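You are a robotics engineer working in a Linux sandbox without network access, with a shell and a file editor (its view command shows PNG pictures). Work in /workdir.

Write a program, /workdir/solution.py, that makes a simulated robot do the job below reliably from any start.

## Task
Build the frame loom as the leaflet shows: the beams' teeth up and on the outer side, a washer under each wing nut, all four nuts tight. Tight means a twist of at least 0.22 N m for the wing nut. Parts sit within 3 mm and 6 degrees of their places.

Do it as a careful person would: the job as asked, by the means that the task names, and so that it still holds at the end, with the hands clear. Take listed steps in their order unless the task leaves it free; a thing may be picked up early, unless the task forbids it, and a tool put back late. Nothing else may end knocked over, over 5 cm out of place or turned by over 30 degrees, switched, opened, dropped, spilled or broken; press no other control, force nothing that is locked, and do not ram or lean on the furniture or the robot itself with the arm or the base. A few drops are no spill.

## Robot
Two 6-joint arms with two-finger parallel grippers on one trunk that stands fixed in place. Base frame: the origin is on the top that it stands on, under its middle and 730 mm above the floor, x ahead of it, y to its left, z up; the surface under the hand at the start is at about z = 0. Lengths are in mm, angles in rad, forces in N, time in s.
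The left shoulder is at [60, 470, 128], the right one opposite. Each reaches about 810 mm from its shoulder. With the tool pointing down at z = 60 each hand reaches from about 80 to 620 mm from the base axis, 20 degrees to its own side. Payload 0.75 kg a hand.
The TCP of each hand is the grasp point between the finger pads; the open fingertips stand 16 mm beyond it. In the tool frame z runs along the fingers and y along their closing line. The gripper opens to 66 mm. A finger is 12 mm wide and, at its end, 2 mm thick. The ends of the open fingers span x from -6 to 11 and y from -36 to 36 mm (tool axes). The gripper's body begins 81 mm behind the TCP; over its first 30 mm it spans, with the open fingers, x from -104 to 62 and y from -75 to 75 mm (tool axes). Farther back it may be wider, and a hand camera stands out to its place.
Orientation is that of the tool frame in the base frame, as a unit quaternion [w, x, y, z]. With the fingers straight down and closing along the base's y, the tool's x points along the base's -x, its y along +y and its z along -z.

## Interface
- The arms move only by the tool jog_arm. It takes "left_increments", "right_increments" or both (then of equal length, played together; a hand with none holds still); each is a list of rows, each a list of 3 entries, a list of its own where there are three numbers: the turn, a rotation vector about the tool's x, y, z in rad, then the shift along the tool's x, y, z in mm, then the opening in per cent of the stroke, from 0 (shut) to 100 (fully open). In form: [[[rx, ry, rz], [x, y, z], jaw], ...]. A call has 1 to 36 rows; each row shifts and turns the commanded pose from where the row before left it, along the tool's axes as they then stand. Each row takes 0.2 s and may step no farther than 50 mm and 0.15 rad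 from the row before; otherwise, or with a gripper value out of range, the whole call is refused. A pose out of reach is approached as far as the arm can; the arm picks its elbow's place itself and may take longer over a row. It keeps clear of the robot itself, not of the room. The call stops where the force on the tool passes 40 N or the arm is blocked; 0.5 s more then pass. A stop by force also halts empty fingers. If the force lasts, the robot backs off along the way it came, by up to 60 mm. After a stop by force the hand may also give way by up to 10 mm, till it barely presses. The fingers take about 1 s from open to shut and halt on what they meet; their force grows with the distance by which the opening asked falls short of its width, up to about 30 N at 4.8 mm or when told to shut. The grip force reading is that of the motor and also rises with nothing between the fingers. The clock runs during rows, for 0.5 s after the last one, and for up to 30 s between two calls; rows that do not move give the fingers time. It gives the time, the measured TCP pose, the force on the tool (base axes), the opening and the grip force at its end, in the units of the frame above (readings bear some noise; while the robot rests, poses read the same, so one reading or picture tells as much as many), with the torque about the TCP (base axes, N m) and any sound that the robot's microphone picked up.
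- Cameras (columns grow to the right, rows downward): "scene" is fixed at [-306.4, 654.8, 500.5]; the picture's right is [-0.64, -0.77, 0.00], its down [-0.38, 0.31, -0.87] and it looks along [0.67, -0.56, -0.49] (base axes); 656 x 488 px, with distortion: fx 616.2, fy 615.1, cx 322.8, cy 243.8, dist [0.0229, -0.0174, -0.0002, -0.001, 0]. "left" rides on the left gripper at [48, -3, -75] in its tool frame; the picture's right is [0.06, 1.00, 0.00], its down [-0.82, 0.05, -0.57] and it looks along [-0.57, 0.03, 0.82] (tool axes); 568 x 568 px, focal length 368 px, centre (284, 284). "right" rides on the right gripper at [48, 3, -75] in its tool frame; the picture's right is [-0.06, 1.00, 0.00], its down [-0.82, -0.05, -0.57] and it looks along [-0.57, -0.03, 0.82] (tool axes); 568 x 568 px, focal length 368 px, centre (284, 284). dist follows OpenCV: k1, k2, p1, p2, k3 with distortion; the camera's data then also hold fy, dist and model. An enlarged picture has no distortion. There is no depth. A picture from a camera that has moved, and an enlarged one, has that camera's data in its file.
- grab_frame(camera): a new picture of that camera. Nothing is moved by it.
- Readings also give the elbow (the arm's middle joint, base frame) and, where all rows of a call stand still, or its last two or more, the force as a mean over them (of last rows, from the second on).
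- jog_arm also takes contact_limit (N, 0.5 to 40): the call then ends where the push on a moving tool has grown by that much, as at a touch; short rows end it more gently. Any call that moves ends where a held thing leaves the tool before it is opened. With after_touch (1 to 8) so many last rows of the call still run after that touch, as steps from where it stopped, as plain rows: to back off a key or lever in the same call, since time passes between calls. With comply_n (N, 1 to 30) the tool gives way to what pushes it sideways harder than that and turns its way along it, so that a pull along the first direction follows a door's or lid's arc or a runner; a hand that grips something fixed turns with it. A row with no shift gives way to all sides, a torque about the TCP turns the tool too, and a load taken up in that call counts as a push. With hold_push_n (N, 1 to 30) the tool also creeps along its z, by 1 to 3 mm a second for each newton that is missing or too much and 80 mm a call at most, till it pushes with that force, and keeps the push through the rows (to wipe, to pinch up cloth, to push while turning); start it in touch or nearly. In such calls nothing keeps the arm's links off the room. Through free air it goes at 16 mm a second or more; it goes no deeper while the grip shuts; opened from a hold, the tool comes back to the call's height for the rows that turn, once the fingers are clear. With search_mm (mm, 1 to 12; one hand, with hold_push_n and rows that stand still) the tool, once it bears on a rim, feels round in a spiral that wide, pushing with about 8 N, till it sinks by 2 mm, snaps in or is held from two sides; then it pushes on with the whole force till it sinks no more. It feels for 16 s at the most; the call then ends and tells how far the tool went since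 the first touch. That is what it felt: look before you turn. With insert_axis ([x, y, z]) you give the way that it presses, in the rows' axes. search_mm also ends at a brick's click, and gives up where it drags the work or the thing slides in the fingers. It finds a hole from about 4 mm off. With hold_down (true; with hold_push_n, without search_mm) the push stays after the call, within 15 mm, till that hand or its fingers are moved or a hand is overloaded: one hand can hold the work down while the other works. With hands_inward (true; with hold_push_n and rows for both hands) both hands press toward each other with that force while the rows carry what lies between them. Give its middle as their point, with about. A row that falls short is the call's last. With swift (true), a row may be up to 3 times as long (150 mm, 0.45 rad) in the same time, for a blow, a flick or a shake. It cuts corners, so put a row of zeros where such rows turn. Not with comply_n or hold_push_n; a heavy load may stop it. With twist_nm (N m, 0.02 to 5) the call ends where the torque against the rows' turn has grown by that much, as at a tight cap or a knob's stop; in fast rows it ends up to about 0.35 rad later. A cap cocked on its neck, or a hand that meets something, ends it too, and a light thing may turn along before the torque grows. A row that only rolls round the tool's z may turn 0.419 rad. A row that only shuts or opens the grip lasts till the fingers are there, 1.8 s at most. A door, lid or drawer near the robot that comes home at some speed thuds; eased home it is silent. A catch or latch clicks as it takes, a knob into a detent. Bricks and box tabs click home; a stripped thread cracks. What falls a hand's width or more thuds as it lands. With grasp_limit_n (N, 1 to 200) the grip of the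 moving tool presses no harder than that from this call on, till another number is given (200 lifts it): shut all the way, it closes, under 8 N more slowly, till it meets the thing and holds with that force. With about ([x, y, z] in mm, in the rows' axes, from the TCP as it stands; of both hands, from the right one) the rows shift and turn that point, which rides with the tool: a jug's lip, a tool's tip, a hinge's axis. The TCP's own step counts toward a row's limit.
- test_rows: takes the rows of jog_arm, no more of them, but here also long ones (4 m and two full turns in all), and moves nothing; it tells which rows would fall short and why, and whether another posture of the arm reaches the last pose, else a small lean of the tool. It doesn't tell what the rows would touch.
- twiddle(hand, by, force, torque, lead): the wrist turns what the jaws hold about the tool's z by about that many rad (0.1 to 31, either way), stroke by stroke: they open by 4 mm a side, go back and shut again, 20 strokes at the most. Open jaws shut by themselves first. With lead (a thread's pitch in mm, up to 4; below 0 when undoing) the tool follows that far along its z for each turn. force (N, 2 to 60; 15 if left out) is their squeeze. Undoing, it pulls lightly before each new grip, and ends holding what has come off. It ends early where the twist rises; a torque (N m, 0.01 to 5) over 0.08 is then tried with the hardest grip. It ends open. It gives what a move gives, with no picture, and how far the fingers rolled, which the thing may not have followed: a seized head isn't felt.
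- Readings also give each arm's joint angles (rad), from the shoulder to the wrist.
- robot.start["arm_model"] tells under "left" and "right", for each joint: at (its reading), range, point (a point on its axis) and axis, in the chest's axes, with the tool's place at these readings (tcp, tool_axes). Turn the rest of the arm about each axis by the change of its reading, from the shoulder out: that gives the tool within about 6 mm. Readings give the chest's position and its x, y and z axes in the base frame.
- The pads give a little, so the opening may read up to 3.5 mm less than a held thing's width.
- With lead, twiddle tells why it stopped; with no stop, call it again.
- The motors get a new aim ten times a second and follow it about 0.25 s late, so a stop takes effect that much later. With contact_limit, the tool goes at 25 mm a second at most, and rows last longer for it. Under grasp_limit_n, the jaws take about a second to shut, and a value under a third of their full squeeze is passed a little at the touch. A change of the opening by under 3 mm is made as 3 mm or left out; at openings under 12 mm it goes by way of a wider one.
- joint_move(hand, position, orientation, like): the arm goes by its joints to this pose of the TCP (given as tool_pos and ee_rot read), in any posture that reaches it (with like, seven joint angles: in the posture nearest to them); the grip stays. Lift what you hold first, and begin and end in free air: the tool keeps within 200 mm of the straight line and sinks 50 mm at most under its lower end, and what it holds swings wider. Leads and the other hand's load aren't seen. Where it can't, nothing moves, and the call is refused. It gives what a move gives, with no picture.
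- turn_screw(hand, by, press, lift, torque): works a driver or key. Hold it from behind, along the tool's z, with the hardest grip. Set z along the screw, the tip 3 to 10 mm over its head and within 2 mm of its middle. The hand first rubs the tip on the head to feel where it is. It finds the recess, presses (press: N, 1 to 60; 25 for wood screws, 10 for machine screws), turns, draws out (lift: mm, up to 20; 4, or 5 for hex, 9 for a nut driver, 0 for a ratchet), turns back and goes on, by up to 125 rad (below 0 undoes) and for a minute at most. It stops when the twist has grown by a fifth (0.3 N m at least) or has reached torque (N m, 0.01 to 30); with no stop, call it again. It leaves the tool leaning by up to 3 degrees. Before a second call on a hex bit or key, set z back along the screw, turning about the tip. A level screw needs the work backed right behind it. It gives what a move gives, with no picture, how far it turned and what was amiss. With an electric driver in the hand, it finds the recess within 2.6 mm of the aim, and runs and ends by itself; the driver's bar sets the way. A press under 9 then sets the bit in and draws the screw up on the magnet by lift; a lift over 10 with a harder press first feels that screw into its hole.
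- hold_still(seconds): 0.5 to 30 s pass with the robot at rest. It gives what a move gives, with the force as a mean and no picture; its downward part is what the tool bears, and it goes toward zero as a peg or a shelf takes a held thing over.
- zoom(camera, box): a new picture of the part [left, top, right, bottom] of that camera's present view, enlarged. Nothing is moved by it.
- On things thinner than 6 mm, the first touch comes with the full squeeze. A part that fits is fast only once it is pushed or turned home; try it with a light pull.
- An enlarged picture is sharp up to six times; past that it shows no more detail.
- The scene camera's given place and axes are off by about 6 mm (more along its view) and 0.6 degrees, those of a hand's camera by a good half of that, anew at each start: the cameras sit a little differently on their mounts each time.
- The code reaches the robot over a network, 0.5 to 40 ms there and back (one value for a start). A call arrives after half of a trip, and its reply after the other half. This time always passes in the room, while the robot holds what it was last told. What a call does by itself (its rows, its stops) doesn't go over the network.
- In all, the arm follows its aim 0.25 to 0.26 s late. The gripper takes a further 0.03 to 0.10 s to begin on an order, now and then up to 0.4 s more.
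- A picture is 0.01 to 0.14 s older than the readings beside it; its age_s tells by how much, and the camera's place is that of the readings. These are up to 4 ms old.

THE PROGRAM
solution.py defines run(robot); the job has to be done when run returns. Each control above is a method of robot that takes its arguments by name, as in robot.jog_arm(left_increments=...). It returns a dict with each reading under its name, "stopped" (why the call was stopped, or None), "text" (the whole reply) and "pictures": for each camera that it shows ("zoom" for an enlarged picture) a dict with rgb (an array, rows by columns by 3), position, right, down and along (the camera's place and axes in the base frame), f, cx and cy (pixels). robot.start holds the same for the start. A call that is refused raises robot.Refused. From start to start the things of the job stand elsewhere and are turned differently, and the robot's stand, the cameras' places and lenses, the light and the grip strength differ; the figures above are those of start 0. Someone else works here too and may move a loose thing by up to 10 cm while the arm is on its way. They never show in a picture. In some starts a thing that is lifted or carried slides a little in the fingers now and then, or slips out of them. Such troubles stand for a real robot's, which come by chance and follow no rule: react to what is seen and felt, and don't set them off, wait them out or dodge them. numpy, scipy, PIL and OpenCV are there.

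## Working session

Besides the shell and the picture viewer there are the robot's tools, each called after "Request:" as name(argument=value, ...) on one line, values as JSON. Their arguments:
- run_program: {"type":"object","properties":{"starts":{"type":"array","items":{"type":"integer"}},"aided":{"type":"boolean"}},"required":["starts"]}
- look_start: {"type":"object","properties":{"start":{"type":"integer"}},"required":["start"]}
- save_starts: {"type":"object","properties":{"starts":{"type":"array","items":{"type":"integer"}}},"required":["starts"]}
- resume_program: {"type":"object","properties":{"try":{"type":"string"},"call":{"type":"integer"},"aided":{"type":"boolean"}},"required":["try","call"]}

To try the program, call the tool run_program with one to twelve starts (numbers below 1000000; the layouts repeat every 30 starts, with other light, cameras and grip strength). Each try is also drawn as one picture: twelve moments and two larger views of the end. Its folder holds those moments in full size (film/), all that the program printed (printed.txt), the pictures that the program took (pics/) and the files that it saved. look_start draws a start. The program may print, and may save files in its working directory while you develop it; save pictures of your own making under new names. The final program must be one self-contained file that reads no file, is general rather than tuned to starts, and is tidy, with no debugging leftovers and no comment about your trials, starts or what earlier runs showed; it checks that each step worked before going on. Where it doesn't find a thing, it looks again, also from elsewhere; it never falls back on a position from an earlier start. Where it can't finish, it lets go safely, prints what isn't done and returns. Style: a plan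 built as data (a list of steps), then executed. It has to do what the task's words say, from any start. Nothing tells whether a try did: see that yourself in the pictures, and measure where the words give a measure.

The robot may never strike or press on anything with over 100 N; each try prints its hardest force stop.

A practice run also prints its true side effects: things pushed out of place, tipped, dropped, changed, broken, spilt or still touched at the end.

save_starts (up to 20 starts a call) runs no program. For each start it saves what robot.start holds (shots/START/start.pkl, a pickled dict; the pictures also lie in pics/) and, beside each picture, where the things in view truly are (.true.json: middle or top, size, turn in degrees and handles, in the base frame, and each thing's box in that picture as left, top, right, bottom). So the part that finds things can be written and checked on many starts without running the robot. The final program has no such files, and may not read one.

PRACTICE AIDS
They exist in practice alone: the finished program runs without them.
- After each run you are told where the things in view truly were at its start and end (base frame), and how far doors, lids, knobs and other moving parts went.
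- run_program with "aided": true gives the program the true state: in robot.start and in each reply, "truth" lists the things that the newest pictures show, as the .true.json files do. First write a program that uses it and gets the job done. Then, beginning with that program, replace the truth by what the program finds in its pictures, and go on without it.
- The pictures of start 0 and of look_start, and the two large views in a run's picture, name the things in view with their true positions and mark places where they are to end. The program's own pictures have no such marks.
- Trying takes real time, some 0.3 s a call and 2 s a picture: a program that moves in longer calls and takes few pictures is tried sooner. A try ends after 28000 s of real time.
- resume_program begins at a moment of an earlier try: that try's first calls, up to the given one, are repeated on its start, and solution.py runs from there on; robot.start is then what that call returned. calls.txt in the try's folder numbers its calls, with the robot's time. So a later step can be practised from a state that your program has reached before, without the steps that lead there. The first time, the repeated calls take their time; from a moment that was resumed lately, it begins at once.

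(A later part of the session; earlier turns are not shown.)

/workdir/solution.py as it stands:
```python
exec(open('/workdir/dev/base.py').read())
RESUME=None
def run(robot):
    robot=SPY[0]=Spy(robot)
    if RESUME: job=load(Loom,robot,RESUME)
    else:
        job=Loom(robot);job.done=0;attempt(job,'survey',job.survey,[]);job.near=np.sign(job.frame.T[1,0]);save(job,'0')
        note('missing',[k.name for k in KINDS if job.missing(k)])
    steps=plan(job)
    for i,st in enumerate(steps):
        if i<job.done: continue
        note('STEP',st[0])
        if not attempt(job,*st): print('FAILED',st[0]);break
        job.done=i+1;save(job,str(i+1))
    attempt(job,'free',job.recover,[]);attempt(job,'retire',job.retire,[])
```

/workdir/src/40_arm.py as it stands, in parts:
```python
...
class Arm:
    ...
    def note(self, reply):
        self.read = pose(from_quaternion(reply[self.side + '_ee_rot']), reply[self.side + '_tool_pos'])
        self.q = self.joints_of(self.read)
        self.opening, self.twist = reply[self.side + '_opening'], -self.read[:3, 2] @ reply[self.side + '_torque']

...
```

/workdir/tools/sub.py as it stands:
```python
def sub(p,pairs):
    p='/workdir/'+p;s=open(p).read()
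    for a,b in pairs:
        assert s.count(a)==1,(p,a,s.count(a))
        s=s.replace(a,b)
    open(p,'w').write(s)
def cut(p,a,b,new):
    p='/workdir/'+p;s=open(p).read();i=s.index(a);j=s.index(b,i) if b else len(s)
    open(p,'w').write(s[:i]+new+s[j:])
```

```bash
cd /workdir; cat src/50_*.py
```

```text
# ---------------------------------------------------------------- what lies on the bench

FLOOR = (90, -330), (610, 520)


class Thing:
    """A thing whose pose is kept relative to its parent: the table (None), a hand or the frame."""

    def __init__(self, kind, T):
        self.kind, self.shape, self.parent, self.local = kind, kind.shape, None, T
        self.lost, self.tried = False, Counter()

    @property
    def T(self):
        return self.local if self.parent is None else self.parent.T @ self.local

    @property
    def middle(self):
        return apply(self.T, self.shape.middle)

    @property
    def upright(self):
        return self.T[2, 2] > 0.8

    @property
    def known(self):
        return not (self.lost or getattr(self.parent, 'lost', False))

    def attach(self, parent, T):
        self.parent, self.local = parent, T if parent is None else inv(parent.T) @ T

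    def bears(self, point):
        """Whether the point lies on one of the thing's ridges."""
        (x, y, z), (out, half, height) = apply(inv(self.T), point), RIDGES[self.kind]
        return bool(self.upright and abs(abs(x) - out) < 9 and abs(y) < half + 5 and abs(z - height - 1) < 4)

    def footprints(self):
        return [outline_of(apply(self.T, points))
                for points in (self.shape.corners if self.kind is STAND else [self.shape.tips])]


def outline_of(points, rim=0.0):
    """The convex outline of the points on the table, with a rim."""
    around = rim * np.array([rot_z(a)[0, :2] for a in np.arange(8) * np.pi / 4])
    return cv2.convexHull((points[:, None, :2] + around).reshape(-1, 2).astype(np.float32))[:, 0]


def levelled(T):
    return flat(T[0, 3], T[1, 3], yaw_of(T))


def squared(T):
    """The orientation of T, turned the least so that its steepest axis is plumb."""
    steepest = T[:3, np.argmax(abs(T[2, :3]))]
    axis = np.cross(steepest * np.sign(steepest[2]), EZ)
    return rot(unit(axis) * np.arcsin(norm(axis))) @ T[:3, :3]


def settled(shape, T):
    return grounded(shape, pose(squared(T), T[:3, 3]))


class Bench:
    """Finds the things and keeps track of them."""

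    def __init__(self):
        self.things, self.sights = [Thing(STAND, np.eye(4))], []

    def all(self, kind):
        return [thing for thing in self.things if thing.kind is kind]

    def missing(self, kind):
        return kind.count - sum(not thing.lost for thing in self.all(kind))

    def blockers(self, but):
        return [(thing.shape, thing.T) for thing in self.things if thing is not but and thing.known]

    def floor_plan(self, skip, reserved):
        """A function that tells how far points are from the things, the reserved outlines and the border."""
        corner, free = np.array(FLOOR[0]), np.zeros(np.ptp(FLOOR, axis=0)[::-1] // 2, np.uint8)
        free[1:-1, 1:-1] = 1
        for outline in [o for thing in self.things if thing is not skip for o in thing.footprints()] + list(reserved):
            cv2.fillConvexPoly(free, ((outline - corner) / 2).round().astype(np.int32), 0)
        distances = 2 * cv2.distanceTransform(free, cv2.DIST_L2, 5)

        def spare(points):
            i = np.clip((points[..., :2] - corner) / 2, 0, np.array(free.shape[::-1]) - 1).round().astype(int)
            return distances[i[..., 1], i[..., 0]]

        return spare

    def clearance(self, shape, T, skip=(), most=15.0):
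        """How near the shape at T comes to the things, up to most."""
        centre, skin = apply(T, shape.middle), None
        for thing in self.things:
            if thing in skip or norm(thing.middle - centre) > shape.size + thing.shape.size + most:
                continue
            to_thing = inv(thing.T) @ T
            most = thing.shape.distance(apply(to_thing, shape.skin), most)
            most = shape.distance(apply(inv(to_thing), thing.shape.skin), max(most, 0)) if most > 0 else most
            if most <= 0:
                break
        return most

    def unexplained(self, view, but=None, through=(BOARD,)):
        free = ~view.blocked
        for thing in self.things:
            if thing is not but and thing.known and thing.kind not in through:
                free &= ~view.cover(thing.shape, thing.T, 4 if thing.shape.size > 150 else 2)
        return free

    def level_at(self, kind, view, pixel):
        """The height at which a thing lies that shows at this pixel."""
        levels = [0.0]
        for thing in self.things:
            if kind.shape.size < 50 and thing.known and thing.kind in (FRAME, BOARD, WARP_BEAM):
                for corners in thing.shape.corners:
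                    top = apply(thing.T, corners)
                    point = view.ground(pixel, top[:, 2].max() + kind.shape.middle[2])
                    if np.ptp(corners, axis=0)[:2].min() > 20 and cv2.pointPolygonTest(outline_of(top), point[:2], False) > 0:
                        levels.append(top[:, 2].max())
            if kind is WASHER and thing.known and thing.kind in RIDGES:
                height = RIDGES[thing.kind][2]
                levels += [height] * thing.bears(view.ground(pixel, height + 1))
        return max(levels)

    def detect(self, view, kind, spread, free, blockers=()):
        """Fits of the kind to the patches of its colour."""
        free, fits = free.copy(), []
        for _, point in patches(view, kind, free, 0)[:kind.count + 3]:
            if any(kind.shape.distance(apply(inv(f.T), [point]), 8) < 8 for f in fits):
                continue
            pixel = view.pixels(point)[0]
            level = self.level_at(kind, view, pixel)
            point = view.ground(pixel, level + kind.shape.middle[2])
            tries = [Fit(kind.shape, T, spread(T), [view], kind.shape.size / 10 + 1, blockers)
                     for T in match(view, kind, point, free, level)]
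            for f in sorted(tries, key=lambda f: -f.count * f.share)[:1]:
                f.shows, f.fill = filling(view, kind, f.T, free)
                TRACE.append((kind.name, f.share, f.shows, f.fill, f.count, apply(f.T, kind.shape.middle), view, f.T))
                if f.share > 0.5 and f.shows > 0.45 and f.fill > 0.55:
                    fits.append(f)
                    free &= ~view.cover(kind.shape, f.T, 2)
        return fits

    def sight_fingers(self, arm, views):
        """In the mean of many pictures the fingers stand out against an even ground."""
        mean = sum(view.rgb.astype(np.float32) for view in views) / len(views)
        view = View(dict(rgb=mean, f=views[0].f, cx=views[0].c[0] + 0.5, cy=views[0].c[1] + 0.5), arm.grey)
        view.q, view.opening = views[0].q, views[0].opening
        arm.place(view).blocked[:] = False
        spread = spread_about(view.tool, view.T[:3, 3], 4, 0.4)
        f = Fit(hand_shape(view.opening, False, 0.5), view.tool, spread, [view], 8)
        TRACE.append(('finger', f.share))
        if f.share > 0.7:
            self.sights.append(Sight(arm, view, None, f.T, spread_of(0.1, 0.15, 0.5, 0.5)))
            calibrate(self.sights)
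            arm.calibrated = True

    def sight_marks(self, arm, view, kinds):
        """Calibrates the arm further on those big things of which there is only one."""
        def spread(T):
            return spread_about(T, view.T[:3, 3], 8, 4)

        for kind in kinds:
            arm.place(view)
            known = self.all(kind)
            settled = len({id(sight.q) for sight in self.sights if sight.arm is arm and sight.thing}) > 2
            fits = [Fit(kind.shape, thing.T, spread(thing.T), [view], 14) for thing in known]
            fits = [f for f in fits if f.share > 0.6 and f.count > 60]
            if not fits and not (known and settled):
                fits = self.detect(view, kind, spread, self.unexplained(view, *known))
            for f in fits[:1]:
                thing = known[0] if known else Thing(kind, levelled(f.T))
                if abs(wrap(yaw_of(f.T) - yaw_of(thing.T))) > np.pi / 2:
                    f.T = f.T @ flat(0, 0, np.pi)
                if norm(gap(f.T, thing.T) / [90, 90, 90, 0.3, 0.3, 0.3]) < 1:
                    floor = spread_about(f.T, view.T[:3, 3], *((0.15, 0.03) if kind is FRAME else (0.4, 0.1)))
                    self.things += [] if known else [thing]
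                    self.sights.append(Sight(arm, view, thing, f.T, f.covariance + floor))
                    calibrate(self.sights)
        view.cache.clear()

    def find_leaflet(self, views):
        """The leaflet's foot is a long border between the table and what looks white from everywhere."""
        cells = np.stack(np.meshgrid(np.arange(250, 850, 5.0), np.arange(-450, 600, 5.0), 0), -1)[:, :, 0]
        white, looks = 0, 0.5
        for view in views:
            at = view.pixels(cells)[0].astype(np.float32)
            free = (~view.blocked).astype(np.float32)
            white = white + cv2.remap(view.likeness(PAPER) * free, at, None, cv2.INTER_LINEAR)
            looks = looks + cv2.remap(free, at, None, cv2.INTER_LINEAR)
            view.cache.clear()
        x, y = np.meshgrid(np.arange(-20, 21) * 5.0, np.arange(-52, 53) * 5.0)
        peaks = []
        for yaw in rad(np.arange(-16, 17, 2)):
            deep, wide = x * np.cos(yaw) + y * np.sin(yaw), abs(y * np.cos(yaw) - x * np.sin(yaw))
            stencil = 2 * ((deep > 0) & (deep < 25) & (wide < 210)) - ((abs(deep) < 25) & (wide < 245))
            score = cv2.matchTemplate((white / looks).astype(np.float32), stencil.astype(np.float32), cv2.TM_CCORR)
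            _, best, _, (i, j) = cv2.minMaxLoc(score)
            peaks.append((best / (stencil > 0).sum(), flat(*cells[j + 52, i + 20, :2], yaw)))
        best, T = max(peaks, key=lambda peak: peak[0])
        if best > 0.15:
            f = Fit(LEAFLET.shape, T, spread_of(15, 1, 0.3, 3), views, 15, self.blockers(None))
            self.things.append(Thing(LEAFLET, f.T if f.share > 0.5 else T))
            for view in views:
                view.cache.clear()

    def gather(self, views, through=(BOARD,)):
        """Adds the things that are missing and show in these pictures, also on top of the kinds in through."""
        for kind, view in product(KINDS, views):
            if self.missing(kind):
                free = self.unexplained(view, through=[other for other in through if other is not kind])
                for f in self.detect(view, kind, kind.spread, free, self.blockers(None))[:self.missing(kind)]:
                    if len(self.all(kind)) < kind.count:
                        self.things.append(Thing(kind, f.T))
                    else:
                        lost = [thing for thing in self.all(kind) if thing.lost]
                        thing = min(lost, key=lambda thing: norm(thing.T[:3, 3] - f.T[:3, 3]))
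                        note('found', thing, gap(thing.T, f.T))
                        if kind is FRAME:
                            f.T = levelled(f.T) @ flat(0, 0, np.pi * (f.T[:3, 0] @ thing.T[:3, 0] < 0))
                        thing.attach(None, f.T)
                        thing.lost = False
                view.cache.clear()
        for board in self.all(BOARD):
            if sum(apply(inv(board.T), washer.middle)[0] for washer in self.all(WASHER) if self.perch(washer) is board) > 0:
                board.local = board.local @ flat(0, 0, np.pi)

    def perch(self, thing):
        """The thing on whose ridge this one lies, if it is a washer."""
        if thing.kind is WASHER and thing.parent is None:
            return next((base for base in self.things if base.kind in RIDGES and base.bears(thing.middle)), None)
        return None

    def doubt(self, view):
        """Marks the loose things as lost that ought to show in this picture and do not."""
        for thing in self.things:
            if thing.kind in KINDS and thing.known and thing.parent is None:
                free = self.unexplained(view, thing)
                shows, fill = filling(view, thing.kind, thing.T, free)
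                if shows > 0.5 and fill < 0.65:
                    f = Fit(thing.shape, thing.T, thing.kind.spread(thing.T), [view], 8, self.blockers(thing))
                    thing.lost = f.share < 0.4
                    note('doubt', thing, shows, fill, f.share)


TRACE = []
```

```bash
cd /workdir; cat src/60_*.py
```

```text
# ---------------------------------------------------------------- reaching and looking

# x, y (mirrored for the right arm), z; heading, pitch and roll of the hand in degrees
HIGH_STATIONS = [(326, 133, 361, 155, 30, 0), (433, 257, 311, -155, 35, 0), (326, 377, 341, -155, 30, 0),
                 (189, 205, 312, -155, 25, 0), (176, 109, 295, 90, 15, 0), (337, 220, 325, 0, 0, 0)]
LOW_STATIONS = [(390, 190, 205, -55, 5, 10), (340, 150, 205, 60, 0, -10), (300, 230, 140, 0, -15, 0),
                (290, 110, 160, 40, 15, 15), (320, 140, 150, -25, -5, -18), (410, 240, 125, 70, 10, 0),
                (410, 230, 125, -75, 10, 0), (250, 130, 125, 20, -20, 0)]
PARKED = (260, 470, 230, 0, 0, 0)
BEARERS = BOARD, FRAME, WARP_BEAM, BLOCK


class Trouble(Exception):
    """Something did not go as planned; the step looks again and tries anew."""


def pointing(p, yaw, pitch=0.0, roll=0.0):
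    """A pose of the tool with the fingers down; at yaw 0 its camera is on the robot's side."""
    return pose(rot_z(yaw) @ np.diag([-1.0, 1, -1]) @ rot_y(pitch) @ rot_x(roll), p)


def heading(arm, point):
    return np.arctan2(point[1] - arm.shoulder[1, 3], point[0] - arm.shoulder[0, 3])


def station(arm, x, y, z, yaw, pitch, roll):
    side = 1 if arm.side == 'left' else -1
    return pointing((x, side * y, z), heading(arm, (x, side * y)) + side * rad(yaw), rad(pitch), side * rad(roll))


def strain(arm, *poses):
    """How awkward the worst of the poses is for the arm; infinite out of reach."""
    worst = 0.0
    for q in map(arm.solve, poses):
        if q is None or q[4] < 0.3 or q[2] < 0.6 or abs(q[5]) > 2.9:
            return np.inf
        worst = max(worst, 4 * max(0, 1.1 - q[2]) + max(0, abs(q[5]) - 2.2) + 2 * max(0, 0.7 - q[4]) + 0.5 * abs(q[3]))
    return worst


class Eyes(Bench):
    """Takes the two hands and their cameras round among the things."""

    def __init__(self, robot):
        super().__init__()
        self.robot = robot
        self.left, self.right = self.arms = Arm(robot, 'left'), Arm(robot, 'right')

    def room(self, arm, T, jaw, most):
        """How near the hand at T, and what it holds, come to the other things."""
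        most = self.clearance(hand_shape(round(jaw)), T, [arm.held], most)
        return self.clearance(arm.held.shape, T @ arm.held.local, [arm.held], most) if arm.held else most

    def over(self, arm, T, height):
        """Joint angles for T lifted till all of the hand is at this height, and drawn in if need be."""
        low = min([lowest(hand_shape(STROKE), T)] + ([lowest(arm.held.shape, T @ arm.held.local)] if arm.held else []))
        inward = -rot_z(heading(arm, T[:3, 3])) @ EX
        for back in range(0, 200, 15):
            q = arm.solve(shift(*(back * inward + max(0, height - low) * EZ)) @ T, 0.3)
            if q is not None and q[2] > 0.55:
                return q
        return None

    def travel(self, arm, T, jaw=None):
        """Takes the hand to T, over whatever lies between; the other hand makes way first."""
        if norm(T[:2, 3] - station(arm, *PARKED)[:2, 3]) > 1:
            self.park(self.left if arm is self.right else self.right)
        goal = arm.solve(T)
        widest, routes = max(arm.opening, jaw or 0), []
        middle = station(arm, 340, 250, 190, 0, 0, 0)
        for height, via in ((30, []), (62, []), (85, []), (140, []), (140, [middle]), (220, [middle])):
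            stops = [arm.q] + [self.over(arm, P, height) for P in (arm.T, *via, T)] + [goal]
            if all(q is not None for q in stops):
                way = [arm.tool_at(q) for a, b in zip(stops[1:], stops[2:-1]) for q in joint_steps(a, b, 20)]
                room = min(min(self.room(arm, P, widest, 14), lowest(hand_shape(STROKE), P)) for P in way)
                routes.append((room, stops))
                if room >= 14:
                    break
        if not routes:
            raise Trouble('a place is out of reach')
        room, stops = max(routes, key=lambda route: route[0])
        note('travel', arm.side, T, 'room', room, len(routes))
        for a, b in zip(stops, stops[1:]):
            if abs(a - b).max() > 0.004:
                arm.swing(b, jaw=jaw if a is not stops[0] else None)
        if jaw is not None and arm.jaw != jaw:
            arm.grip(jaw)

    def park(self, arm):
        if norm(arm.T[:2, 3] - station(arm, *PARKED)[:2, 3]) > 60:
            self.travel(arm, station(arm, *PARKED))

    def survey(self):
        """Calibrates both arms on the things while looking round, and finds all the things."""
        views = []
        for arm in self.arms:
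            arm.swing(arm.solve(station(arm, *PARKED)), jaw=STROKE)
        for arm, marks in zip(self.arms, ((FRAME, STICK, BAR), (BOARD, FRAME, STICK))):
            own = []
            for stop in HIGH_STATIONS + LOW_STATIONS:
                arm.swing(arm.solve(station(arm, *stop)))
                arm.rest()
                own.append(arm.look())
            arm.swing(arm.solve(station(arm, *PARKED)))
            self.sight_fingers(arm, own)
            for view in own:
                self.sight_marks(arm, view, marks)
            views += [(arm, view) for view in own]
        views = [arm.place(view) for arm, view in views]
        self.find_leaflet(views)
        self.gather(views)

    def lookouts(self, point):
        """Poses from which a camera sees the table round the point, then those that take in all of it."""
        near = []
        for arm, yaw in product(self.arms, range(-150, 151, 50)):
            T = pointing((0, 0, 0), heading(arm, point) + rad(yaw), rad(20))
            T = shift(point[0], point[1]) @ T @ arm.mount @ shift(z=-270) @ inv(arm.mount)
            if strain(arm, T) < 1.5 and self.room(arm, T, STROKE, 30) >= 30:
                near.append((strain(arm, T) + abs(yaw) / 200, arm, T))
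        near = [way[1:] for way in sorted(near, key=lambda way: way[0])]
        return near[:5:2] + [(arm, station(arm, *stop)) for stops in (HIGH_STATIONS, LOW_STATIONS)
                             for arm in self.arms for stop in stops]

    def review(self, arm):
        """Brings what is known up to date with a picture from where the hand is."""
        arm.rest()
        view = arm.look()
        self.doubt(view)
        self.gather([view])
        self.gather([view], BEARERS)

    def search(self, kind):
        """Looks round till all things of the kind are known."""
        lost = [thing.middle for thing in self.all(kind) if thing.lost]
        for arm, T in self.lookouts(lost[0] if lost else (300, 0)):
            if not self.missing(kind):
                break
            if not arm.held:
                self.travel(arm, T, STROKE)
                self.review(arm)

    def inspect(self, things):
        """Looks at each of the things anew, from near by."""
        for thing in things:
            arm, T = self.lookouts(thing.middle)[thing.tried[None] % 3]
            thing.tried[None] += 1
            self.travel(arm, T, STROKE)
            self.locate(arm, thing)

    def fit(self, thing, view, guesses, spread, mm):
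        """Corrects the thing's pose by a picture; tells whether it was there."""
        f = best_fit(thing.shape, guesses, spread, view, mm, self.blockers(thing))
        note('fit', view, thing, f)
        if f.share < 0.55 or f.count < 30:
            return False
        thing.attach(thing.parent, f.T)
        return True

    def locate(self, arm, thing):
        """Measures a thing that lies under the hand."""
        kind, was = thing.kind, thing.T
        spread = spread_of(4, *{WASHER: (0.1, 0.3, 0.01), NUT: (0.3, 4, 5)}.get(kind, (1, 0.3, 5)))
        arm.rest()
        view, guesses = arm.look(apply(was, thing.shape.tips), 10), [was]
        if kind is NUT:
            level = self.level_at(kind, view, view.pixels(thing.middle)[0])
            guesses = match(view, kind, thing.middle, self.unexplained(view, thing, BEARERS), level) or guesses
        if not self.fit(thing, view, guesses, spread, 5):
            thing.lost = True
            self.review(arm)
            raise Trouble('the %s is not where it was' % kind.name)
        if kind is NUT and thing.T[:3, 0] @ was[:3, 0] < 0:
            thing.local = thing.local @ flat(0, 0, np.pi)
        if thing.T[2, 2] > np.cos(rad(8)):
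            thing.local = pose(squared(thing.T), thing.T[:3, 3])
        if norm(gap(was, thing.T) / [20, 20, 20, 0.45, 0.45, 0.45]) > 1:
            raise Trouble('the %s does not lie as it seemed to' % kind.name)

    def locate_held(self, arm):
        """Measures how the thing lies in the fingers, in which it may have slid; tells whether it was made out."""
        thing, axes = arm.held, np.kron(np.eye(2), arm.T[:3, :3])
        deep, roll, spin = {WASHER: (0.15, 1, 0.01), NUT: (2, 3, 5), BLOCK: (2, 0.5, 1)}.get(thing.kind, (2, 0.1, 1))
        tight = axes @ np.diag(np.r_[2, 0.4, deep, rad([roll, 4, spin])] ** 2) @ axes.T
        loose = axes @ np.diag(np.r_[8, 0.6, 4, rad([2 + roll, 15, 2 * spin])] ** 2) @ axes.T

        def glance(rim):
            return arm.look(apply(thing.T, thing.shape.tips), rim)

        if not self.fit(thing, glance(3), [thing.T], tight, 3.5):
            view, was = glance(20), thing.T
            slid = [nudge(was, axes @ np.r_[x, 0, 0, 0, rad(pitch), 0]) for x in (0, -8, 8) for pitch in (0, -20, 20)]
            if thing.kind is NUT:
                pad = apply(inv(was) @ arm.T, PAD[:3, 3])
                slid += [was @ shift(*pad) @ flat(0, 0, rad(turn)) @ shift(*-pad) for turn in (-36, -18, 18, 36)]
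            thing.attach(arm, best_fit(thing.shape, slid, loose, view, 9).T)
            if not self.fit(thing, glance(3), [thing.T], loose, 3.5):
                thing.attach(arm, was)
                return False
        note('in hand', thing.local)
        return True


# ---------------------------------------------------------------- picking up and putting down

HOVER = 45.0
RELAY = np.array([270.0, 0, 0])


class Hold:
    """A way to take a thing: the arm, one of its kind's grips, which way round, and the hand's pitch."""

    def __init__(self, arm, thing, grip, sense, pitch, perched=False):
        self.arm, self.thing, self.grip, self.sense, self.pitch, self.perched = arm, thing, grip, sense, pitch, perched
        self.key, self.jaw = (arm, grip, sense, np.sign(pitch)), grip.width + 14
        T = self.T
        self.cost = strain(arm, T, shift(z=HOVER) @ T) + abs(pitch) * 1.2
        self.rank = self.cost + 0.5 * grip.use + thing.tried[self.key]
        if thing.kind is NUT and not thing.upright:
            touches = apply(thing.T, grip.point + np.outer((-0.5, 0.5), grip.width * grip.axis))
            self.rank += 0.25 * max(0, lowest(thing.shape, thing.T) + 8 - touches[:, 2].min())

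    @property
    def press(self):
        """How far the fingertips aim below the ground, to be sure of a washer that lies flat."""
        return 2.6 * (self.thing.kind is WASHER and not self.perched)

    @property
    def T(self):
        thing, place = self.thing, self.thing.T
        across = unit(self.sense * place[:3, :3] @ self.grip.axis * [1, 1, thing.kind is not NUT])
        down = unit(across * across[2] - EZ)
        R = np.c_[np.cross(across, down), across, down] @ rot_y(self.pitch)
        T = pose(R, apply(place, self.grip.point)) @ inv(self.grip.pad)
        sunk = lowest(thing.shape, place) - lowest(hand_shape(self.grip.width + 4, False), T)
        if thing.kind is WASHER:
            return shift(z=(sunk - self.press) * (not self.perched)) @ T
        return shift(z=sunk + 1 if thing.kind is NUT and not thing.upright else max(0, sunk + 1)) @ T

    @property
    def local(self):
        return inv(self.T) @ self.thing.T


class Hands(Eyes):
    """Carries things from place to place."""

    def holds(self, arms, thing, use, pitches=(0,)):
        """The ways in which the arms reach the thing; the easy ones, and those not yet tried, first."""
        grips = [grip for grip in thing.kind.grips if use in (grip.use, MOVING) and abs(thing.T[2, :3] @ grip.axis) < 0.6]
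        base = self.perch(thing)
        if base:
            thing.local, grips = pose(base.T[:3, :3], thing.T[:3, 3]), grips[:1]
        ways = [Hold(arm, thing, grip, sense, rad(pitch), bool(base))
                for grip, arm, sense, pitch in product(grips, arms, (1, -1), pitches)]
        return sorted((hold for hold in ways if hold.cost < np.inf), key=lambda hold: hold.rank)

    def admits(self, T, jaw, width, skip):
        """Whether there is room for the hand to come down to T and shut there."""
        hand = hand_shape(round(jaw))
        return apply(T, hand.tips)[hand.tips[:, 2] < -60, 2].min() > 8 and all(
            self.clearance(shape, shift(z=up) @ T, skip, 3) > 1.5
            for shape, up in ((hand, 2), (hand_shape(width), 2), (hand, 20), (hand, HOVER)))

    def fits_in(self, hold, skip=()):
        """Whether there is room for the hold, with the fingers opened a little less if need be."""
        for spare in (14, 9, 6):
            hold.jaw = hold.grip.width + spare
            if self.admits(shift(z=hold.press) @ hold.T, hold.jaw, hold.grip.width, [hold.thing, *skip]):
                return True
        return False

    def lower(self, arm, T, last=(6, 2, 0)):
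        """Comes down on T in shorter and shorter steps, each of which corrects the one before."""
        arm.line(shift(z=13) @ T, 15)
        for up in last:
            arm.creep(shift(z=up) @ T, TIP)

    def pick(self, hold):
        arm, thing, width = hold.arm, hold.thing, hold.grip.width
        self.travel(arm, shift(z=HOVER) @ hold.T, min(STROKE, width + 30))
        self.locate(arm, thing)
        thing.tried[hold.key] += 1
        if strain(arm, hold.T) == np.inf or not self.fits_in(hold):
            raise Trouble('there is no room to take the %s' % thing.kind.name)
        arm.line(shift(z=27) @ hold.T, jaw=hold.jaw)
        self.lower(arm, hold.T)
        if hold.perched and abs(arm.T[2, 3] - hold.T[2, 3]) > 1:
            arm.creep(hold.T, TIP)
        note('grip error', inv(hold.T) @ arm.T)
        arm.grip(0)
        note('opening', arm.opening, width)
        if not width - 4.5 < arm.opening < width + 1.5:
            arm.grip(hold.jaw)
            arm.line(shift(z=HOVER) @ arm.T)
            raise Trouble('the fingers missed the %s' % thing.kind.name)
        local = inv(arm.T) @ thing.T
        point, across = apply(local, hold.grip.point), local[:3, :3] @ hold.grip.axis
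        turn = np.cross(across, EY) * np.sign(across[1]) * (thing.kind is not NUT)
        thing.parent, thing.local = arm, pose(rot(turn), point * [1, 0, 1]) @ shift(*-point) @ local
        arm.held, arm.width = thing, arm.opening

    def release(self, arm, parent=None, spare=12):
        thing, arm.held = arm.held, None
        thing.attach(parent, thing.T)
        arm.settle()
        arm.grip(min(STROKE, arm.opening + spare))
        arm.line(shift(z=HOVER) @ arm.T, 20)

    def put(self, arm, place, base=None):
        """Sets what the hand holds down at this pose, on the table or on base."""
        thing = arm.held
        self.travel(arm, shift(z=22) @ place @ inv(thing.local))
        arm.rest()
        self.locate_held(arm)
        if base:
            on_base = inv(base.T) @ place
            self.locate(arm, base)
            place = base.T @ on_base
        T = place @ inv(thing.local)
        self.lower(arm, shift(z=max(0, -lowest(hand_shape(round(arm.width)), T)) - 1.2) @ T, (4, 0))
        self.release(arm)
        thing.attach(None, place if base else settled(thing.shape, place))

    def berths(self, thing, attitude, near, reserved):
        """Free places for the thing in this attitude, at any yaw; those near the point and with much room first."""
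        spare, shape = self.floor_plan(thing, reserved), thing.shape
        cells = np.stack(np.meshgrid(*[np.arange(*span, 12.0) for span in np.transpose(FLOOR)], 0), -1).reshape(-1, 3)
        cells = cells[spare(cells) > 20]
        places = []
        for turn in range(-180, 180, 30):
            rest = grounded(shape, pose(rot_z(rad(turn)) @ attitude) @ shift(*-shape.middle))
            room = spare(cells[:, None] + apply(rest, shape.skin[::len(shape.skin) // 60 + 1])).min(1)
            cost = norm((cells - near)[:, :2], axis=1) + 3 * np.maximum(0, 28 - room) + abs(turn) / 6
            places += [(cost[i], cells[i], rest) for i in np.nonzero(room > 13)[0]]
        for _, cell, rest in sorted(places, key=lambda place: place[0])[:900]:
            yield shift(*cell) @ rest

    def berth(self, arm, thing, local, width, attitude, near, wanted, reserved=()):
        """The best of the berths at which the arm can set the thing down, held so, and which is wanted."""
        for place in self.berths(thing, attitude, near, reserved):
            T = place @ inv(local)
            if strain(arm, T, shift(z=HOVER) @ T) < 1.2:
                if wanted(Thing(thing.kind, settled(thing.shape, place))) and self.admits(T, width + 12, width, [thing]):
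                    return place
        return None

    def move(self, thing, near, wanted, reserved=()):
        """Takes the thing to a berth near the point; tells whether there was a way."""
        for hold in self.holds(self.arms, thing, MOVING, (0, -20, 20, -36, 36)):
            if hold.cost < 3.5 and self.fits_in(hold):
                place = self.berth(hold.arm, thing, hold.local, hold.grip.width, squared(thing.T), near, wanted, reserved)
                if place is not None:
                    note('MOVE', thing, hold.arm.side, thing.middle, '->', place)
                    self.pick(hold)
                    self.put(hold.arm, place)
                    return True
        return False

    def slants(self, thing, skip=()):
        """Holds of a thing on its side by which it can be stood up, each with the attitude that it then gets."""
        ways = self.holds(self.arms, thing, TURNING, (-36, -29, 29, 36))
        for hold in sorted(ways, key=lambda hold: hold.rank - abs(hold.pitch) * 3):
            R = (pointing((0, 0, 0), 0) @ hold.local)[:3, :3]
            R = rot(unit(np.cross(R[:, 2], EZ)) * min(np.arccos(R[2, 2]), rad(38))) @ R
            if hold.cost < 2.2 and R[2, 2] > np.cos(rad(26 if thing.kind is NUT else 20)) and self.fits_in(hold, skip):
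                yield hold, R

    def stand_up(self, thing, near, wanted):
        """Sets a thing that lies on its side upright near the point; tells whether there was a way."""
        for hold, attitude in self.slants(thing):
            place = self.berth(hold.arm, thing, hold.local, hold.grip.width, attitude, near, wanted)
            if place is not None:
                note('STAND', thing, hold.arm.side, deg(hold.pitch), deg(np.arccos(attitude[2, 2])), 'grip', thing.kind.grips.index(hold.grip), apply(thing.T, hold.grip.point), '->', place)
                self.pick(hold)
                self.put(hold.arm, place)
                return True
        return False

    def ways_out(self, thing):
        """Shifts by which the thing slides freely to where it can be taken, short ones first, and where it ends."""
        def room(step, up):
            return self.clearance(thing.shape, shift(*step + up * EZ) @ thing.T, [thing], 2)

        least = room(np.zeros(3), 2) - 0.7
        for far, angle in product((20, 35, 50, 70), range(0, 360, 30)):
            step = far * rot_z(rad(angle + 13 * thing.tried[None]))[:, 0]
            if all(room(step * part, 2) > least for part in np.linspace(0, 1, far // 4)):
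                there = Thing(thing.kind, shift(*step) @ thing.T)
                if room(step, -2) > 0:
                    there.local = settled(thing.shape, there.T)
                if any(self.fits_in(hold, [thing]) for hold in self.holds(self.arms, there, MOVING) if hold.cost < 1.5):
                    yield step, there.T

    def drag(self, thing):
        """Draws a small thing out of a tight place, with shut fingers on top of it; tells whether there was a way."""
        def touch(R, aside):
            T = pose(R, apply(thing.T, thing.kind.grips[0].point) + aside + 20 * EZ) @ shift(*-TIP)
            while thing.shape.distance(apply(inv(thing.T) @ T, tips), 1) > 0.2 and apply(T, TIP)[2] > 0:
                T = shift(z=-0.3) @ T
            return T

        tips = np.array([(x, y, 16) for x in np.linspace(-1.9, 8.2, 7) for y in (-3, 3)])
        for step, end in islice(self.ways_out(thing), 8):
            for pitch, aside, arm, yaw in product((0, -20, 20), (0, 4.5), self.arms, range(0, 360, 30)):
                R = pointing((0, 0, 0), heading(arm, thing.middle) + rad(yaw), rad(pitch))[:3, :3]
                if strain(arm, *(pose(R, thing.middle + s) for s in (0, step, HOVER * EZ))) < 1.2:
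                    T = touch(R, aside * unit(step))
                    if all(self.admits(shift(*step * part) @ T, 5, 5, [thing]) for part in (0, 0.3, 0.6, 1)):
                        note('DRAG', thing, arm.side, thing.middle, step)
                        self.travel(arm, shift(z=HOVER) @ T, 50)
                        self.locate(arm, thing)
                        T = shift(z=-2.5) @ touch(R, aside * unit(step))
                        arm.grip(5)
                        self.lower(arm, T)
                        arm.line(shift(*step) @ T, 4, learn=False)
                        arm.line(shift(z=HOVER) @ arm.T, 20)
                        thing.local = end
                        return True
        return False

    def empty(self, arm):
        """Lifts the hand clear after a mishap, and sets down what it may still hold."""
        thing = arm.held
        arm.settle()
        if thing and (thing.kind is FRAME or abs(arm.opening - arm.width) > 5):
            thing.attach(None, grounded(thing.shape, thing.T))
            arm.held, thing.lost = None, True
        if not arm.held:
            arm.grip(np.clip(arm.opening + 12, 26, STROKE))
        above = self.over(arm, arm.T, min(lowest(hand_shape(STROKE), arm.T) + 40, 75))
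        arm.swing(arm.q - 0.15 * np.eye(6)[1] if above is None else above, 15)
        if arm.held:
            for attitude in squared(thing.T), (pointing((0, 0, 0), 0) @ thing.local)[:3, :3]:
                place = self.berth(arm, thing, thing.local, round(arm.width), attitude, thing.middle, lambda _: True)
                if place is not None:
                    return self.put(arm, place)
            raise Trouble('there is no room to set the %s down' % thing.kind.name)
```

```bash
cd /workdir; cat src/70_*.py src/80_*.py
```

```text
# ---------------------------------------------------------------- the loom

REACH = 535.0
PECKS = [(0, 0)] * 3 + [(1, 0), (-1, 0), (0, 1), (0, -1), (1.2, 1.2), (-1.2, -1.2), (-1.2, 1.2), (1.2, -1.2)]
TIGHT = 0.31


class Seat:
    """A part's place on the frame, the yaws in which it fits, and how far it slides on to get there."""

    def __init__(self, kind, x, y, z, yaws, depth):
        self.kind, self.depth, self.part = kind, depth, None
        self.poses = [flat(x, y, rad(yaw), z) for yaw in yaws]


class Loom(Hands):
    """Mounts the parts on the frame. The left hand mounts; the right hand passes it what lies on its side."""

    @property
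    def frame(self):
        return self.all(FRAME)[0]

    def loose(self, kind):
        things = [thing for thing in self.all(kind) if thing.parent is None and not thing.lost]
        return sorted(things, key=lambda thing: norm(thing.middle - self.frame.middle))

    def seatings(self, seat, local):
        """The poses in the frame at which the left hand can seat a part that it holds so, easiest first."""
        ways = []
        for place in seat.poses:
            T = self.frame.T @ place @ inv(local)
            cost = strain(self.left, T, shift(z=seat.depth + 30) @ T)
            if cost < np.inf:
                cost += 0.4 * (1 + T[:3, 0] @ unit(self.frame.middle - T[:3, 3]))
                cost += 9 * (seat.kind is NUT and self.left.solve(T)[5] > -0.4)
                ways.append((cost, T, place))
        parts = [thing for thing in self.things if thing.kind in KINDS]
        for cost, T, place in sorted(ways, key=lambda way: way[0]):
            if cost < 3.5 and self.clearance(hand_shape(STROKE), T, parts) > 8:
                yield place

    def seating(self, seat, local):
        for place in self.seatings(seat, local):
            return place
        raise Trouble('the hand cannot reach the seat of the %s' % seat.kind.name)

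    def mounting_hold(self, thing, seat, most, skip=()):
        """A hold of the left hand with which the thing can go straight to its seat."""
        if thing.upright:
            for hold in self.holds([self.left], thing, MOUNTING):
                if hold.cost < most and self.fits_in(hold, skip) and any(True for _ in self.seatings(seat, hold.local)):
                    return hold
        return None

    def fetch(self, seat):
        """Gets a part for the seat into the left hand."""
        def ready(there, thing):
            return self.mounting_hold(there, seat, 0.7, [thing])

        for _ in range(6):
            if not self.loose(seat.kind):
                self.search(seat.kind)
            things = self.loose(seat.kind)
            for thing in things:
                hold = self.mounting_hold(thing, seat, 1.6)
                if hold:
                    return self.pick(hold)
            if not (seat.kind is WASHER and self.pass_washer(things, ready) or self.prepare(things, ready)):
                self.inspect(things)
                break
        raise Trouble('no %s can be taken' % seat.kind.name)

    def prepare(self, things, wanted):
        """Makes one move that brings one of the things nearer to standing where it is wanted, if there is one."""
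        def slanting(there):
            return sum(abs(hold.pitch) > 0.6 and hold.cost < 1.5 for hold, _ in self.slants(there, [thing])) > (thing.kind is NUT) * 2

        for thing in things:
            way, near = self.move if thing.upright else self.stand_up, RELAY if thing.shape.size < 50 else thing.middle
            if way(thing, near, lambda there: wanted(there, thing)):
                return True
        for thing in things:
            if not thing.upright and self.move(thing, thing.middle, slanting):
                return True
        return any(self.drag(thing) for thing in things if thing.kind in (NUT, WASHER) and not self.perch(thing))

    def pass_washer(self, washers, ready):
        """Lays a washer on a heddle block's prong, where the left hand gets a deep grip on it; or sets a block for that."""
        holds = [hold for washer in washers for hold in self.holds([self.right], washer, MOVING, (0, -20, 20, -36, 36))]
        holds = list(islice(filter(self.fits_in, sorted(holds, key=lambda hold: hold.rank)), 4))
        out, _, height = RIDGES[BLOCK]

        def way(block, stand_in=None):
            self.things.append(block)
            try:
                for hold, x, turn in product(holds, (out, -out), (0, np.pi)):
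                    place = block.T @ flat(x, 0, turn - np.arctan2(*hold.grip.axis[1::-1]), height)
                    T = place @ inv(hold.local)
                    if (strain(self.right, T, shift(z=HOVER) @ T) < 1.2 and ready(Thing(WASHER, place), stand_in)
                            and self.admits(T, 30, 18, [hold.thing, stand_in])):
                        return hold, place
                return None
            finally:
                self.things.pop()

        blocks = [block for block in self.loose(BLOCK) if block not in map(self.perch, washers)]
        for block in blocks:
            found = block.upright and way(block)
            if found:
                self.pick(found[0])
                self.put(self.right, found[1], block)
                return True
        return bool(holds) and self.prepare(blocks, way)

    def locate_frame(self, arm, view):
        guess = levelled(self.frame.T)
        spread = spread_about(guess, view.T[:3, 3], 1.5, 0.3) + spread_of(3, 0, 0, 1.5)
        if not any(self.fit(self.frame, view, [guess], spread * (mm / 5) ** 2, mm) for mm in (5, 16)):
            self.frame.lost = True
            raise Trouble('the frame is not where it was')

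    def approach(self, seat):
        """Carries the part to just over its seat; gives a function for the hand's pose at a height over it."""
        arm, thing = self.left, self.left.held
        place = self.seating(seat, thing.local)

        def goal(up):
            return shift(z=up) @ self.frame.T @ place @ inv(thing.local)

        aside = 0 if thing.shape.size < 25 else 16 * np.sign(goal(0)[:3, 1] @ (goal(0)[:3, 3] - self.frame.middle))
        self.travel(arm, goal(seat.depth + 22) @ shift(y=aside))
        arm.rest()
        if not self.locate_held(arm):
            raise Trouble('the %s does not lie well in the hand' % thing.kind.name)
        self.locate_frame(arm, arm.look(apply(self.frame.T @ place, thing.shape.tips), 45))
        arm.line(goal(seat.depth + 21))
        return goal

    def height(self, goal):
        return apply(self.left.T, TIP)[2] - apply(goal(0), TIP)[2]

    def align(self, T):
        """Comes down to just over T, anew where the part has ended too far aside."""
        arm = self.left
        points = apply(arm.held.local, arm.held.shape.tips * [1, 1, 0])
        for _ in range(3):
            self.lower(arm, T, (7.5, 4.5, 2.3))
            aside = norm((apply(arm.T, points) - apply(T, points))[:, :2], axis=1).max()
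            note('ALIGN', aside)
            if aside < 0.9:
                break
            arm.line(shift(z=21) @ T, 10)
        else:
            self.lower(arm, T, (7.5, 4.5, 2.3))

    def centred(self, seat):
        """Whether the nut in the hand is seen to sit on its bolt's end."""
        arm, nut = self.left, self.left.held
        arm.rest()
        self.locate_held(arm)
        self.locate_frame(arm, arm.look(apply(nut.T, nut.shape.tips), 45))
        off = apply(inv(self.frame.T), nut.T[:3, 3]) - [*seat.poses[0][:2, 3], BOLT_TOP]
        note('CENTRED', off)
        return norm(off[:2]) < 1.2 and off[2] < -0.55

    def slide_on(self, seat, peck):
        """One try at sliding the part on, shifted by peck; tells whether it went on."""
        arm, goal = self.left, self.approach(seat)
        self.align(shift(*peck) @ goal(seat.depth))
        arm.creep(shift(*peck) @ goal(seat.depth - 5), TIP, 1.2)
        sunk = seat.depth - self.height(goal)
        note('PECK', arm.held, peck, sunk, np.array(arm.robot.last['left_force']))
        if seat.kind is NUT:
            if self.centred(seat):
                return True
        elif sunk > 2.8:
            home = max(0, lowest(arm.held.shape, goal(0) @ arm.held.local) - lowest(hand_shape(STROKE), goal(0)))
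            for _ in range(2):
                arm.creep(goal(home - 1), TIP, 3)
                note('HOME', home, self.height(goal), np.array(arm.robot.last['left_force']))
                if self.height(goal) < home + 1.2:
                    return True
        arm.line(shift(z=seat.depth + 15 - self.height(goal)) @ arm.T, 6)
        return False

    def mount(self, seat):
        """Fetches a part and slides it on to its bolts or pegs, or into its slots. A nut gets its first half turn."""
        arm = self.left
        if not seat.part:
            if norm((self.frame.T @ seat.poses[0])[:2, 3] - arm.shoulder[:2, 3]) > REACH + 20:
                self.draw_frame()
            self.fetch(seat)
            if not any(self.slide_on(seat, peck) for peck in PECKS):
                raise Trouble('the %s does not go on' % seat.kind.name)
            if seat.kind is NUT:
                arm.roll(np.pi, 0.2)
            seat.part = arm.held
            self.release(arm, self.frame)
        self.confirm(seat)

    def sits(self, arm, seat):
        """Whether the part is seen in its seat from where the hand is; a nut may sit at any turn and height."""
        thing = seat.part
        place = thing.local = min(seat.poses, key=lambda place: norm(gap(place, thing.local)[3:]))
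        arm.rest()
        view = arm.look(apply(thing.T, thing.shape.tips), 40 if arm.T[2, 3] < 130 else 300)
        self.locate_frame(arm, view)
        if thing.shape.size < 25:
            view = arm.look(apply(thing.T, thing.shape.tips), 9)
        if seat.kind is NUT:
            guesses = [thing.T @ flat(0, 0, rad(yaw), up) for yaw in range(0, 180, 30) for up in (0, 5)]
            found = inv(self.frame.T) @ best_fit(thing.shape, guesses, spread_of(0.7, 2, 2, 20), view, 4).T
            place = thing.local = flat(*place[:2, 3], yaw_of(found), min(found[2, 3], BOLT_TOP - 1.5))
        spread = spread_of(1.5, 0.3, 3 if seat.kind is NUT else 0.5, 0.01 if seat.kind is WASHER else 1.5)
        thing.lost = not self.fit(thing, view, [thing.T], spread, 4)
        note('CONFIRM', thing, not thing.lost, inv(place) @ thing.local, place[2, 3])
        if thing.lost or norm(gap(place, thing.local) / [2.5, 2.5, 2.5, 0.1, 0.1, 0.1]) > 1:
            return False
        thing.local = place
        return True

    def confirm(self, seat):
        """Sees that the part sits in its seat, from further off too before it is given up."""
        thing = seat.part
        if norm(apply(self.left.T, TIP) - thing.middle) < 90 and self.sits(self.left, seat):
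            return
        for arm, T in self.lookouts(apply(self.frame.T, seat.poses[0][:3, 3]))[:2]:
            self.travel(arm, T, STROKE)
            if self.sits(arm, seat):
                return
        thing.attach(None, thing.T)
        seat.part = None
        raise Trouble('the %s does not sit in its place' % thing.kind.name)

    def wrench(self, end, idle):
        """Turns the nut on in small steps, up to the joint angle end; tells whether it got tight."""
        arm, twists, yaw = self.left, [0.0], yaw_of(self.frame.T)
        arm.settle()
        while arm.q[5] < end:
            arm.roll(rad(5))
            twists.append(arm.twist - idle)
            note('TWIST', deg(arm.q[5]), twists[-1], arm.opening)
            if min(twists[-2:]) > TIGHT - 0.03 and np.mean(twists[-2:]) > TIGHT:
                return True
            if twists[-1] > 0.15:
                self.locate_frame(arm, arm.look())
                if abs(wrap(yaw_of(self.frame.T) - yaw)) > rad(3):
                    if np.mean(twists[-2:]) < TIGHT - 0.05:
                        raise Trouble('the frame turns with the nut')
                    return True
        return False

    def screw_down(self, seat):
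        """Turns the nut by half turns, gripping its hub between the wings, till it is tight."""
        arm, nut = self.left, seat.part

        def goal():
            ways = [self.frame.T @ pointing((*nut.local[:2, 3], BOLT_TOP + 13), yaw_of(nut.local) + turn)
                    for turn in (0, np.pi)]
            return min(ways, key=lambda T: abs(backward(inv(arm.base) @ T)[5] + np.pi / 2))

        self.travel(arm, shift(z=28) @ goal(), 42)
        self.lower(arm, goal(), (4, 0))
        arm.settle()
        idle = [0.06]
        for _ in range(20):
            start = arm.aim[5]
            arm.grip(0)
            note('STROKE', apply(inv(self.frame.T) @ arm.T, 16 * EZ) - nut.local[:3, 3] * [1, 1, 0], deg(arm.q[5]), arm.opening, idle[-1])
            if not 9.5 < arm.opening < 15.5:
                raise Trouble('the fingers missed the wing nut on its bolt')
            try:
                arm.roll(min(np.pi, LIMITS[1, 5] - start), 0.2, twist_nm=0.15)
                idle.append(arm.twist)
            except Stopped:
                if self.wrench(min(start + np.pi, LIMITS[1, 5]), np.median(idle)):
                    break
            arm.grip(42)
            arm.roll(max(-np.pi, LIMITS[0, 5] - arm.aim[5]))
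            arm.trim(goal())
        else:
            raise Trouble('the wing nut does not get tight')
        arm.roll(arm.q[5] - arm.aim[5])
        arm.grip(30)
        arm.line(shift(z=HOVER) @ arm.T, 20)

    def tighten(self, seat):
        """Puts a nut on its bolt, if there is none, and screws it down tight."""
        self.mount(seat)
        self.screw_down(seat)
        self.confirm(seat)
        if seat.part.local[2, 3] > seat.poses[0][2, 3] + 1.3:
            raise Trouble('the wing nut is not down on its washer')

    def workable(self, T, reach):
        """Whether the left hand can turn right round over each bolt of a frame at T."""
        bolts = apply(T, [(x, y, BEAM_TOP + 16) for x, y in BOLTS])
        spans = norm(bolts[:, :2] - self.left.shoulder[:2, 3], axis=1)
        fixed = [thing for thing in self.things if thing.kind not in KINDS]
        return spans.max() < reach and spans.min() > 230 and all(
            thing.shape.distance(apply(inv(thing.T), [bolt + up * EZ]), 200) > 120
            for thing in fixed for bolt in bolts for up in (85, 140))

    def frame_berth(self):
        """A workable place for the frame with little in its way; also what it sweeps over, and what lies there."""
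        frame, ways = self.frame, []
        start = outline_of(apply(frame.T, frame.shape.tips))
        others = [(thing, thing.footprints()) for thing in self.things if thing is not frame and thing.parent is None]
        for x, y, turn in product(range(-180, 41, 10), range(-20, 221, 10), (0, -12, 12, -24, 24)):
            T = levelled(nudge(frame.T, np.r_[x, y, 0, 0, 0, rad(turn)]))
            if self.workable(T, REACH):
                sweep = outline_of(np.vstack([start, outline_of(apply(T, frame.shape.tips), 14)]))
                met = [thing for thing, outlines in others
                       if any(cv2.intersectConvexConvex(sweep, outline)[0] > 0 for outline in outlines)]
                if all(thing.kind.grips for thing in met):
                    cost = np.hypot(x, y) + 2 * abs(turn) + sum(50 + thing.shape.size / 2 for thing in met)
                    ways.append((cost, T, sweep, met))
        if not ways:
            raise Trouble('there is no place for the frame')
        return min(ways, key=lambda way: way[0])[1:]

    def draw_frame(self):
        """Slides the frame to where the left hand reaches all of it, clearing its way first."""
        arm, frame = self.left, self.frame
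        for _ in range(8):
            if self.workable(frame.T, REACH + 14):
                return
            place, sweep, met = self.frame_berth()
            note('FRAME', frame.T, '->', place, *met)
            if met:
                wider = [outline_of(sweep, 8)]
                if not any(self.move(thing, thing.middle, lambda there: True, wider) for thing in met):
                    break
                continue
            holds = [hold for hold in self.holds([arm], frame, MOVING) if self.fits_in(hold)
                     and strain(arm, place @ inv(hold.local)) < 1.5]
            if not holds:
                break
            self.pick(holds[0])
            arm.line(place @ inv(frame.local), 8, learn=False)
            self.release(arm)
            frame.local = levelled(frame.T)
            arm.rest()
            self.locate_frame(arm, arm.look())
        raise Trouble('the frame cannot be brought within reach')

    def recover(self):
        """Frees the hands and finds the frame again, so that a step can begin anew."""
        for arm in self.arms:
            if arm.held or lowest(hand_shape(STROKE), arm.T) < 70:
                self.empty(arm)
        if self.all(FRAME) and self.frame.lost:
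            self.search(FRAME)
            if self.frame.lost:
                raise Trouble('the frame is not to be found')

    def retire(self):
        for arm in self.arms:
            self.park(arm)


# ---------------------------------------------------------------- the plan

TRIES = 12


def plan(job):
    """The leaflet's steps, as (what is to be done, action, arguments)."""
    near, every = np.sign(job.frame.T[1, 0]), range(0, 360, 30)
    beams = [Seat(WARP_BEAM, 130 * end, 0, RAIL, [90 - 90 * end], BOLT_TOP - RAIL) for end in (near, -near)]
    washers = [Seat(WASHER, x, y, BEAM_TOP, every, BOLT_TOP - BEAM_TOP) for x, y in BOLTS]
    nuts = [Seat(NUT, x, y, BEAM_TOP + 1.6, every, BOLT_TOP - BEAM_TOP - 1.6) for x, y in BOLTS]
    stick = Seat(STICK, -60, 0, RAIL, [0, 180], PEG_TOP - RAIL)
    blocks = [Seat(BLOCK, 25, y, RAIL, [0, 180], PEG_TOP - RAIL) for y in (-85, 85)]
    bar = Seat(BAR, 25, 0, RAIL + 20, [0, 180], 16)
    return [('first warp beam', job.mount, beams[:1]),
            ('frame within reach', job.draw_frame, []),
            ('second warp beam', job.mount, beams[1:]),
            *[('washer %d' % (i + 1), job.mount, [seat]) for i, seat in enumerate(washers)],
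            *[('wing nut %d' % (i + 1), job.tighten, [seat]) for i, seat in enumerate(nuts)],
            ('lease stick', job.mount, [stick]),
            *[('heddle block %d' % (i + 1), job.mount, [seat]) for i, seat in enumerate(blocks)],
            ('heddle bar', job.mount, [bar])]


def attempt(job, name, action, arguments):
    """Does one step, setting things right and trying anew where it fails; tells whether it got done."""
    for tried in range(TRIES):
        try:
            if tried:
                job.recover()
            action(*arguments)
            return True
        except (Trouble, Stopped, job.robot.Refused) as trouble:
            print('%s: %s' % (name, trouble))
            note('TROUBLE', name, trouble)
    return False


def run(robot):
    job = Loom(robot)
    undone = ['finding the frame']
    if attempt(job, 'looking round', job.survey, []) and job.all(FRAME):
        steps = plan(job)
        while steps and attempt(job, *steps[0]):
            steps.pop(0)
        undone = [name for name, _, _ in steps]
    attempt(job, 'freeing the hands', job.recover, [])
    attempt(job, 'drawing back', job.retire, [])
    print('Not done: ' + ', '.join(undone) if undone else 'The loom is built.')
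```

```bash
cd /workdir; cat solution.py | head -3; for r in runs/022_*; do grep SAVED $r/log.txt | tail -1; done; free -m; du -sh runs; df -h /workdir | tail -1; ls runs | tr '\n' ' '
```

```text
exec(open('/workdir/dev/base.py').read())
RESUME=None
def run(robot):
1648 t2121 SAVED 15
1669 t2157 SAVED 15
1588 t2038 SAVED 15
331 t416 SAVED 5
               total        used        free      shared  buff/cache   available
Mem:            3984         328        3653          13         233        3656
Swap:              0           0           0
1.4G	runs
/dev/vda        252G  2.9G   79G   4% /
002_start1 004_start13 005_start13 006_start13 007_start10 007_start20 007_start3 008_start10 008_start20 008_start3 009_start10 009_start20 009_start3 010_start12 010_start22 010_start6 011_start12 011_start22 011_start6 012_start1 012_start10 012_start11 012_start14 012_start15 012_start19 012_start21 012_start24 012_start8 012_start9 013_start1 013_start11 013_start24 014_start1 014_start11 014_start24 015_start1 016_start1 017_start1 018_start1 019_start1 020_start1 021_start1 021_start11 021_start24 022_start11 022_start12 022_start15 022_start16 
```

```bash
cd /workdir; python3 - <<'E'
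exec(open('/workdir/tools/sub.py').read())
sub('src/80_plan.py',[("""        except (Trouble, Stopped, job.robot.Refused) as trouble:
            print('%s: %s' % (name, trouble))
            note('TROUBLE', name, trouble)
""","""        except Exception as trouble:
            print('%s: %s' % (name, trouble))
            note('TROUBLE', name, trouble, '' if isinstance(trouble, (Trouble, Stopped)) else __import__('traceback').format_exc())
""")])
E
```

```text
(no output)
```

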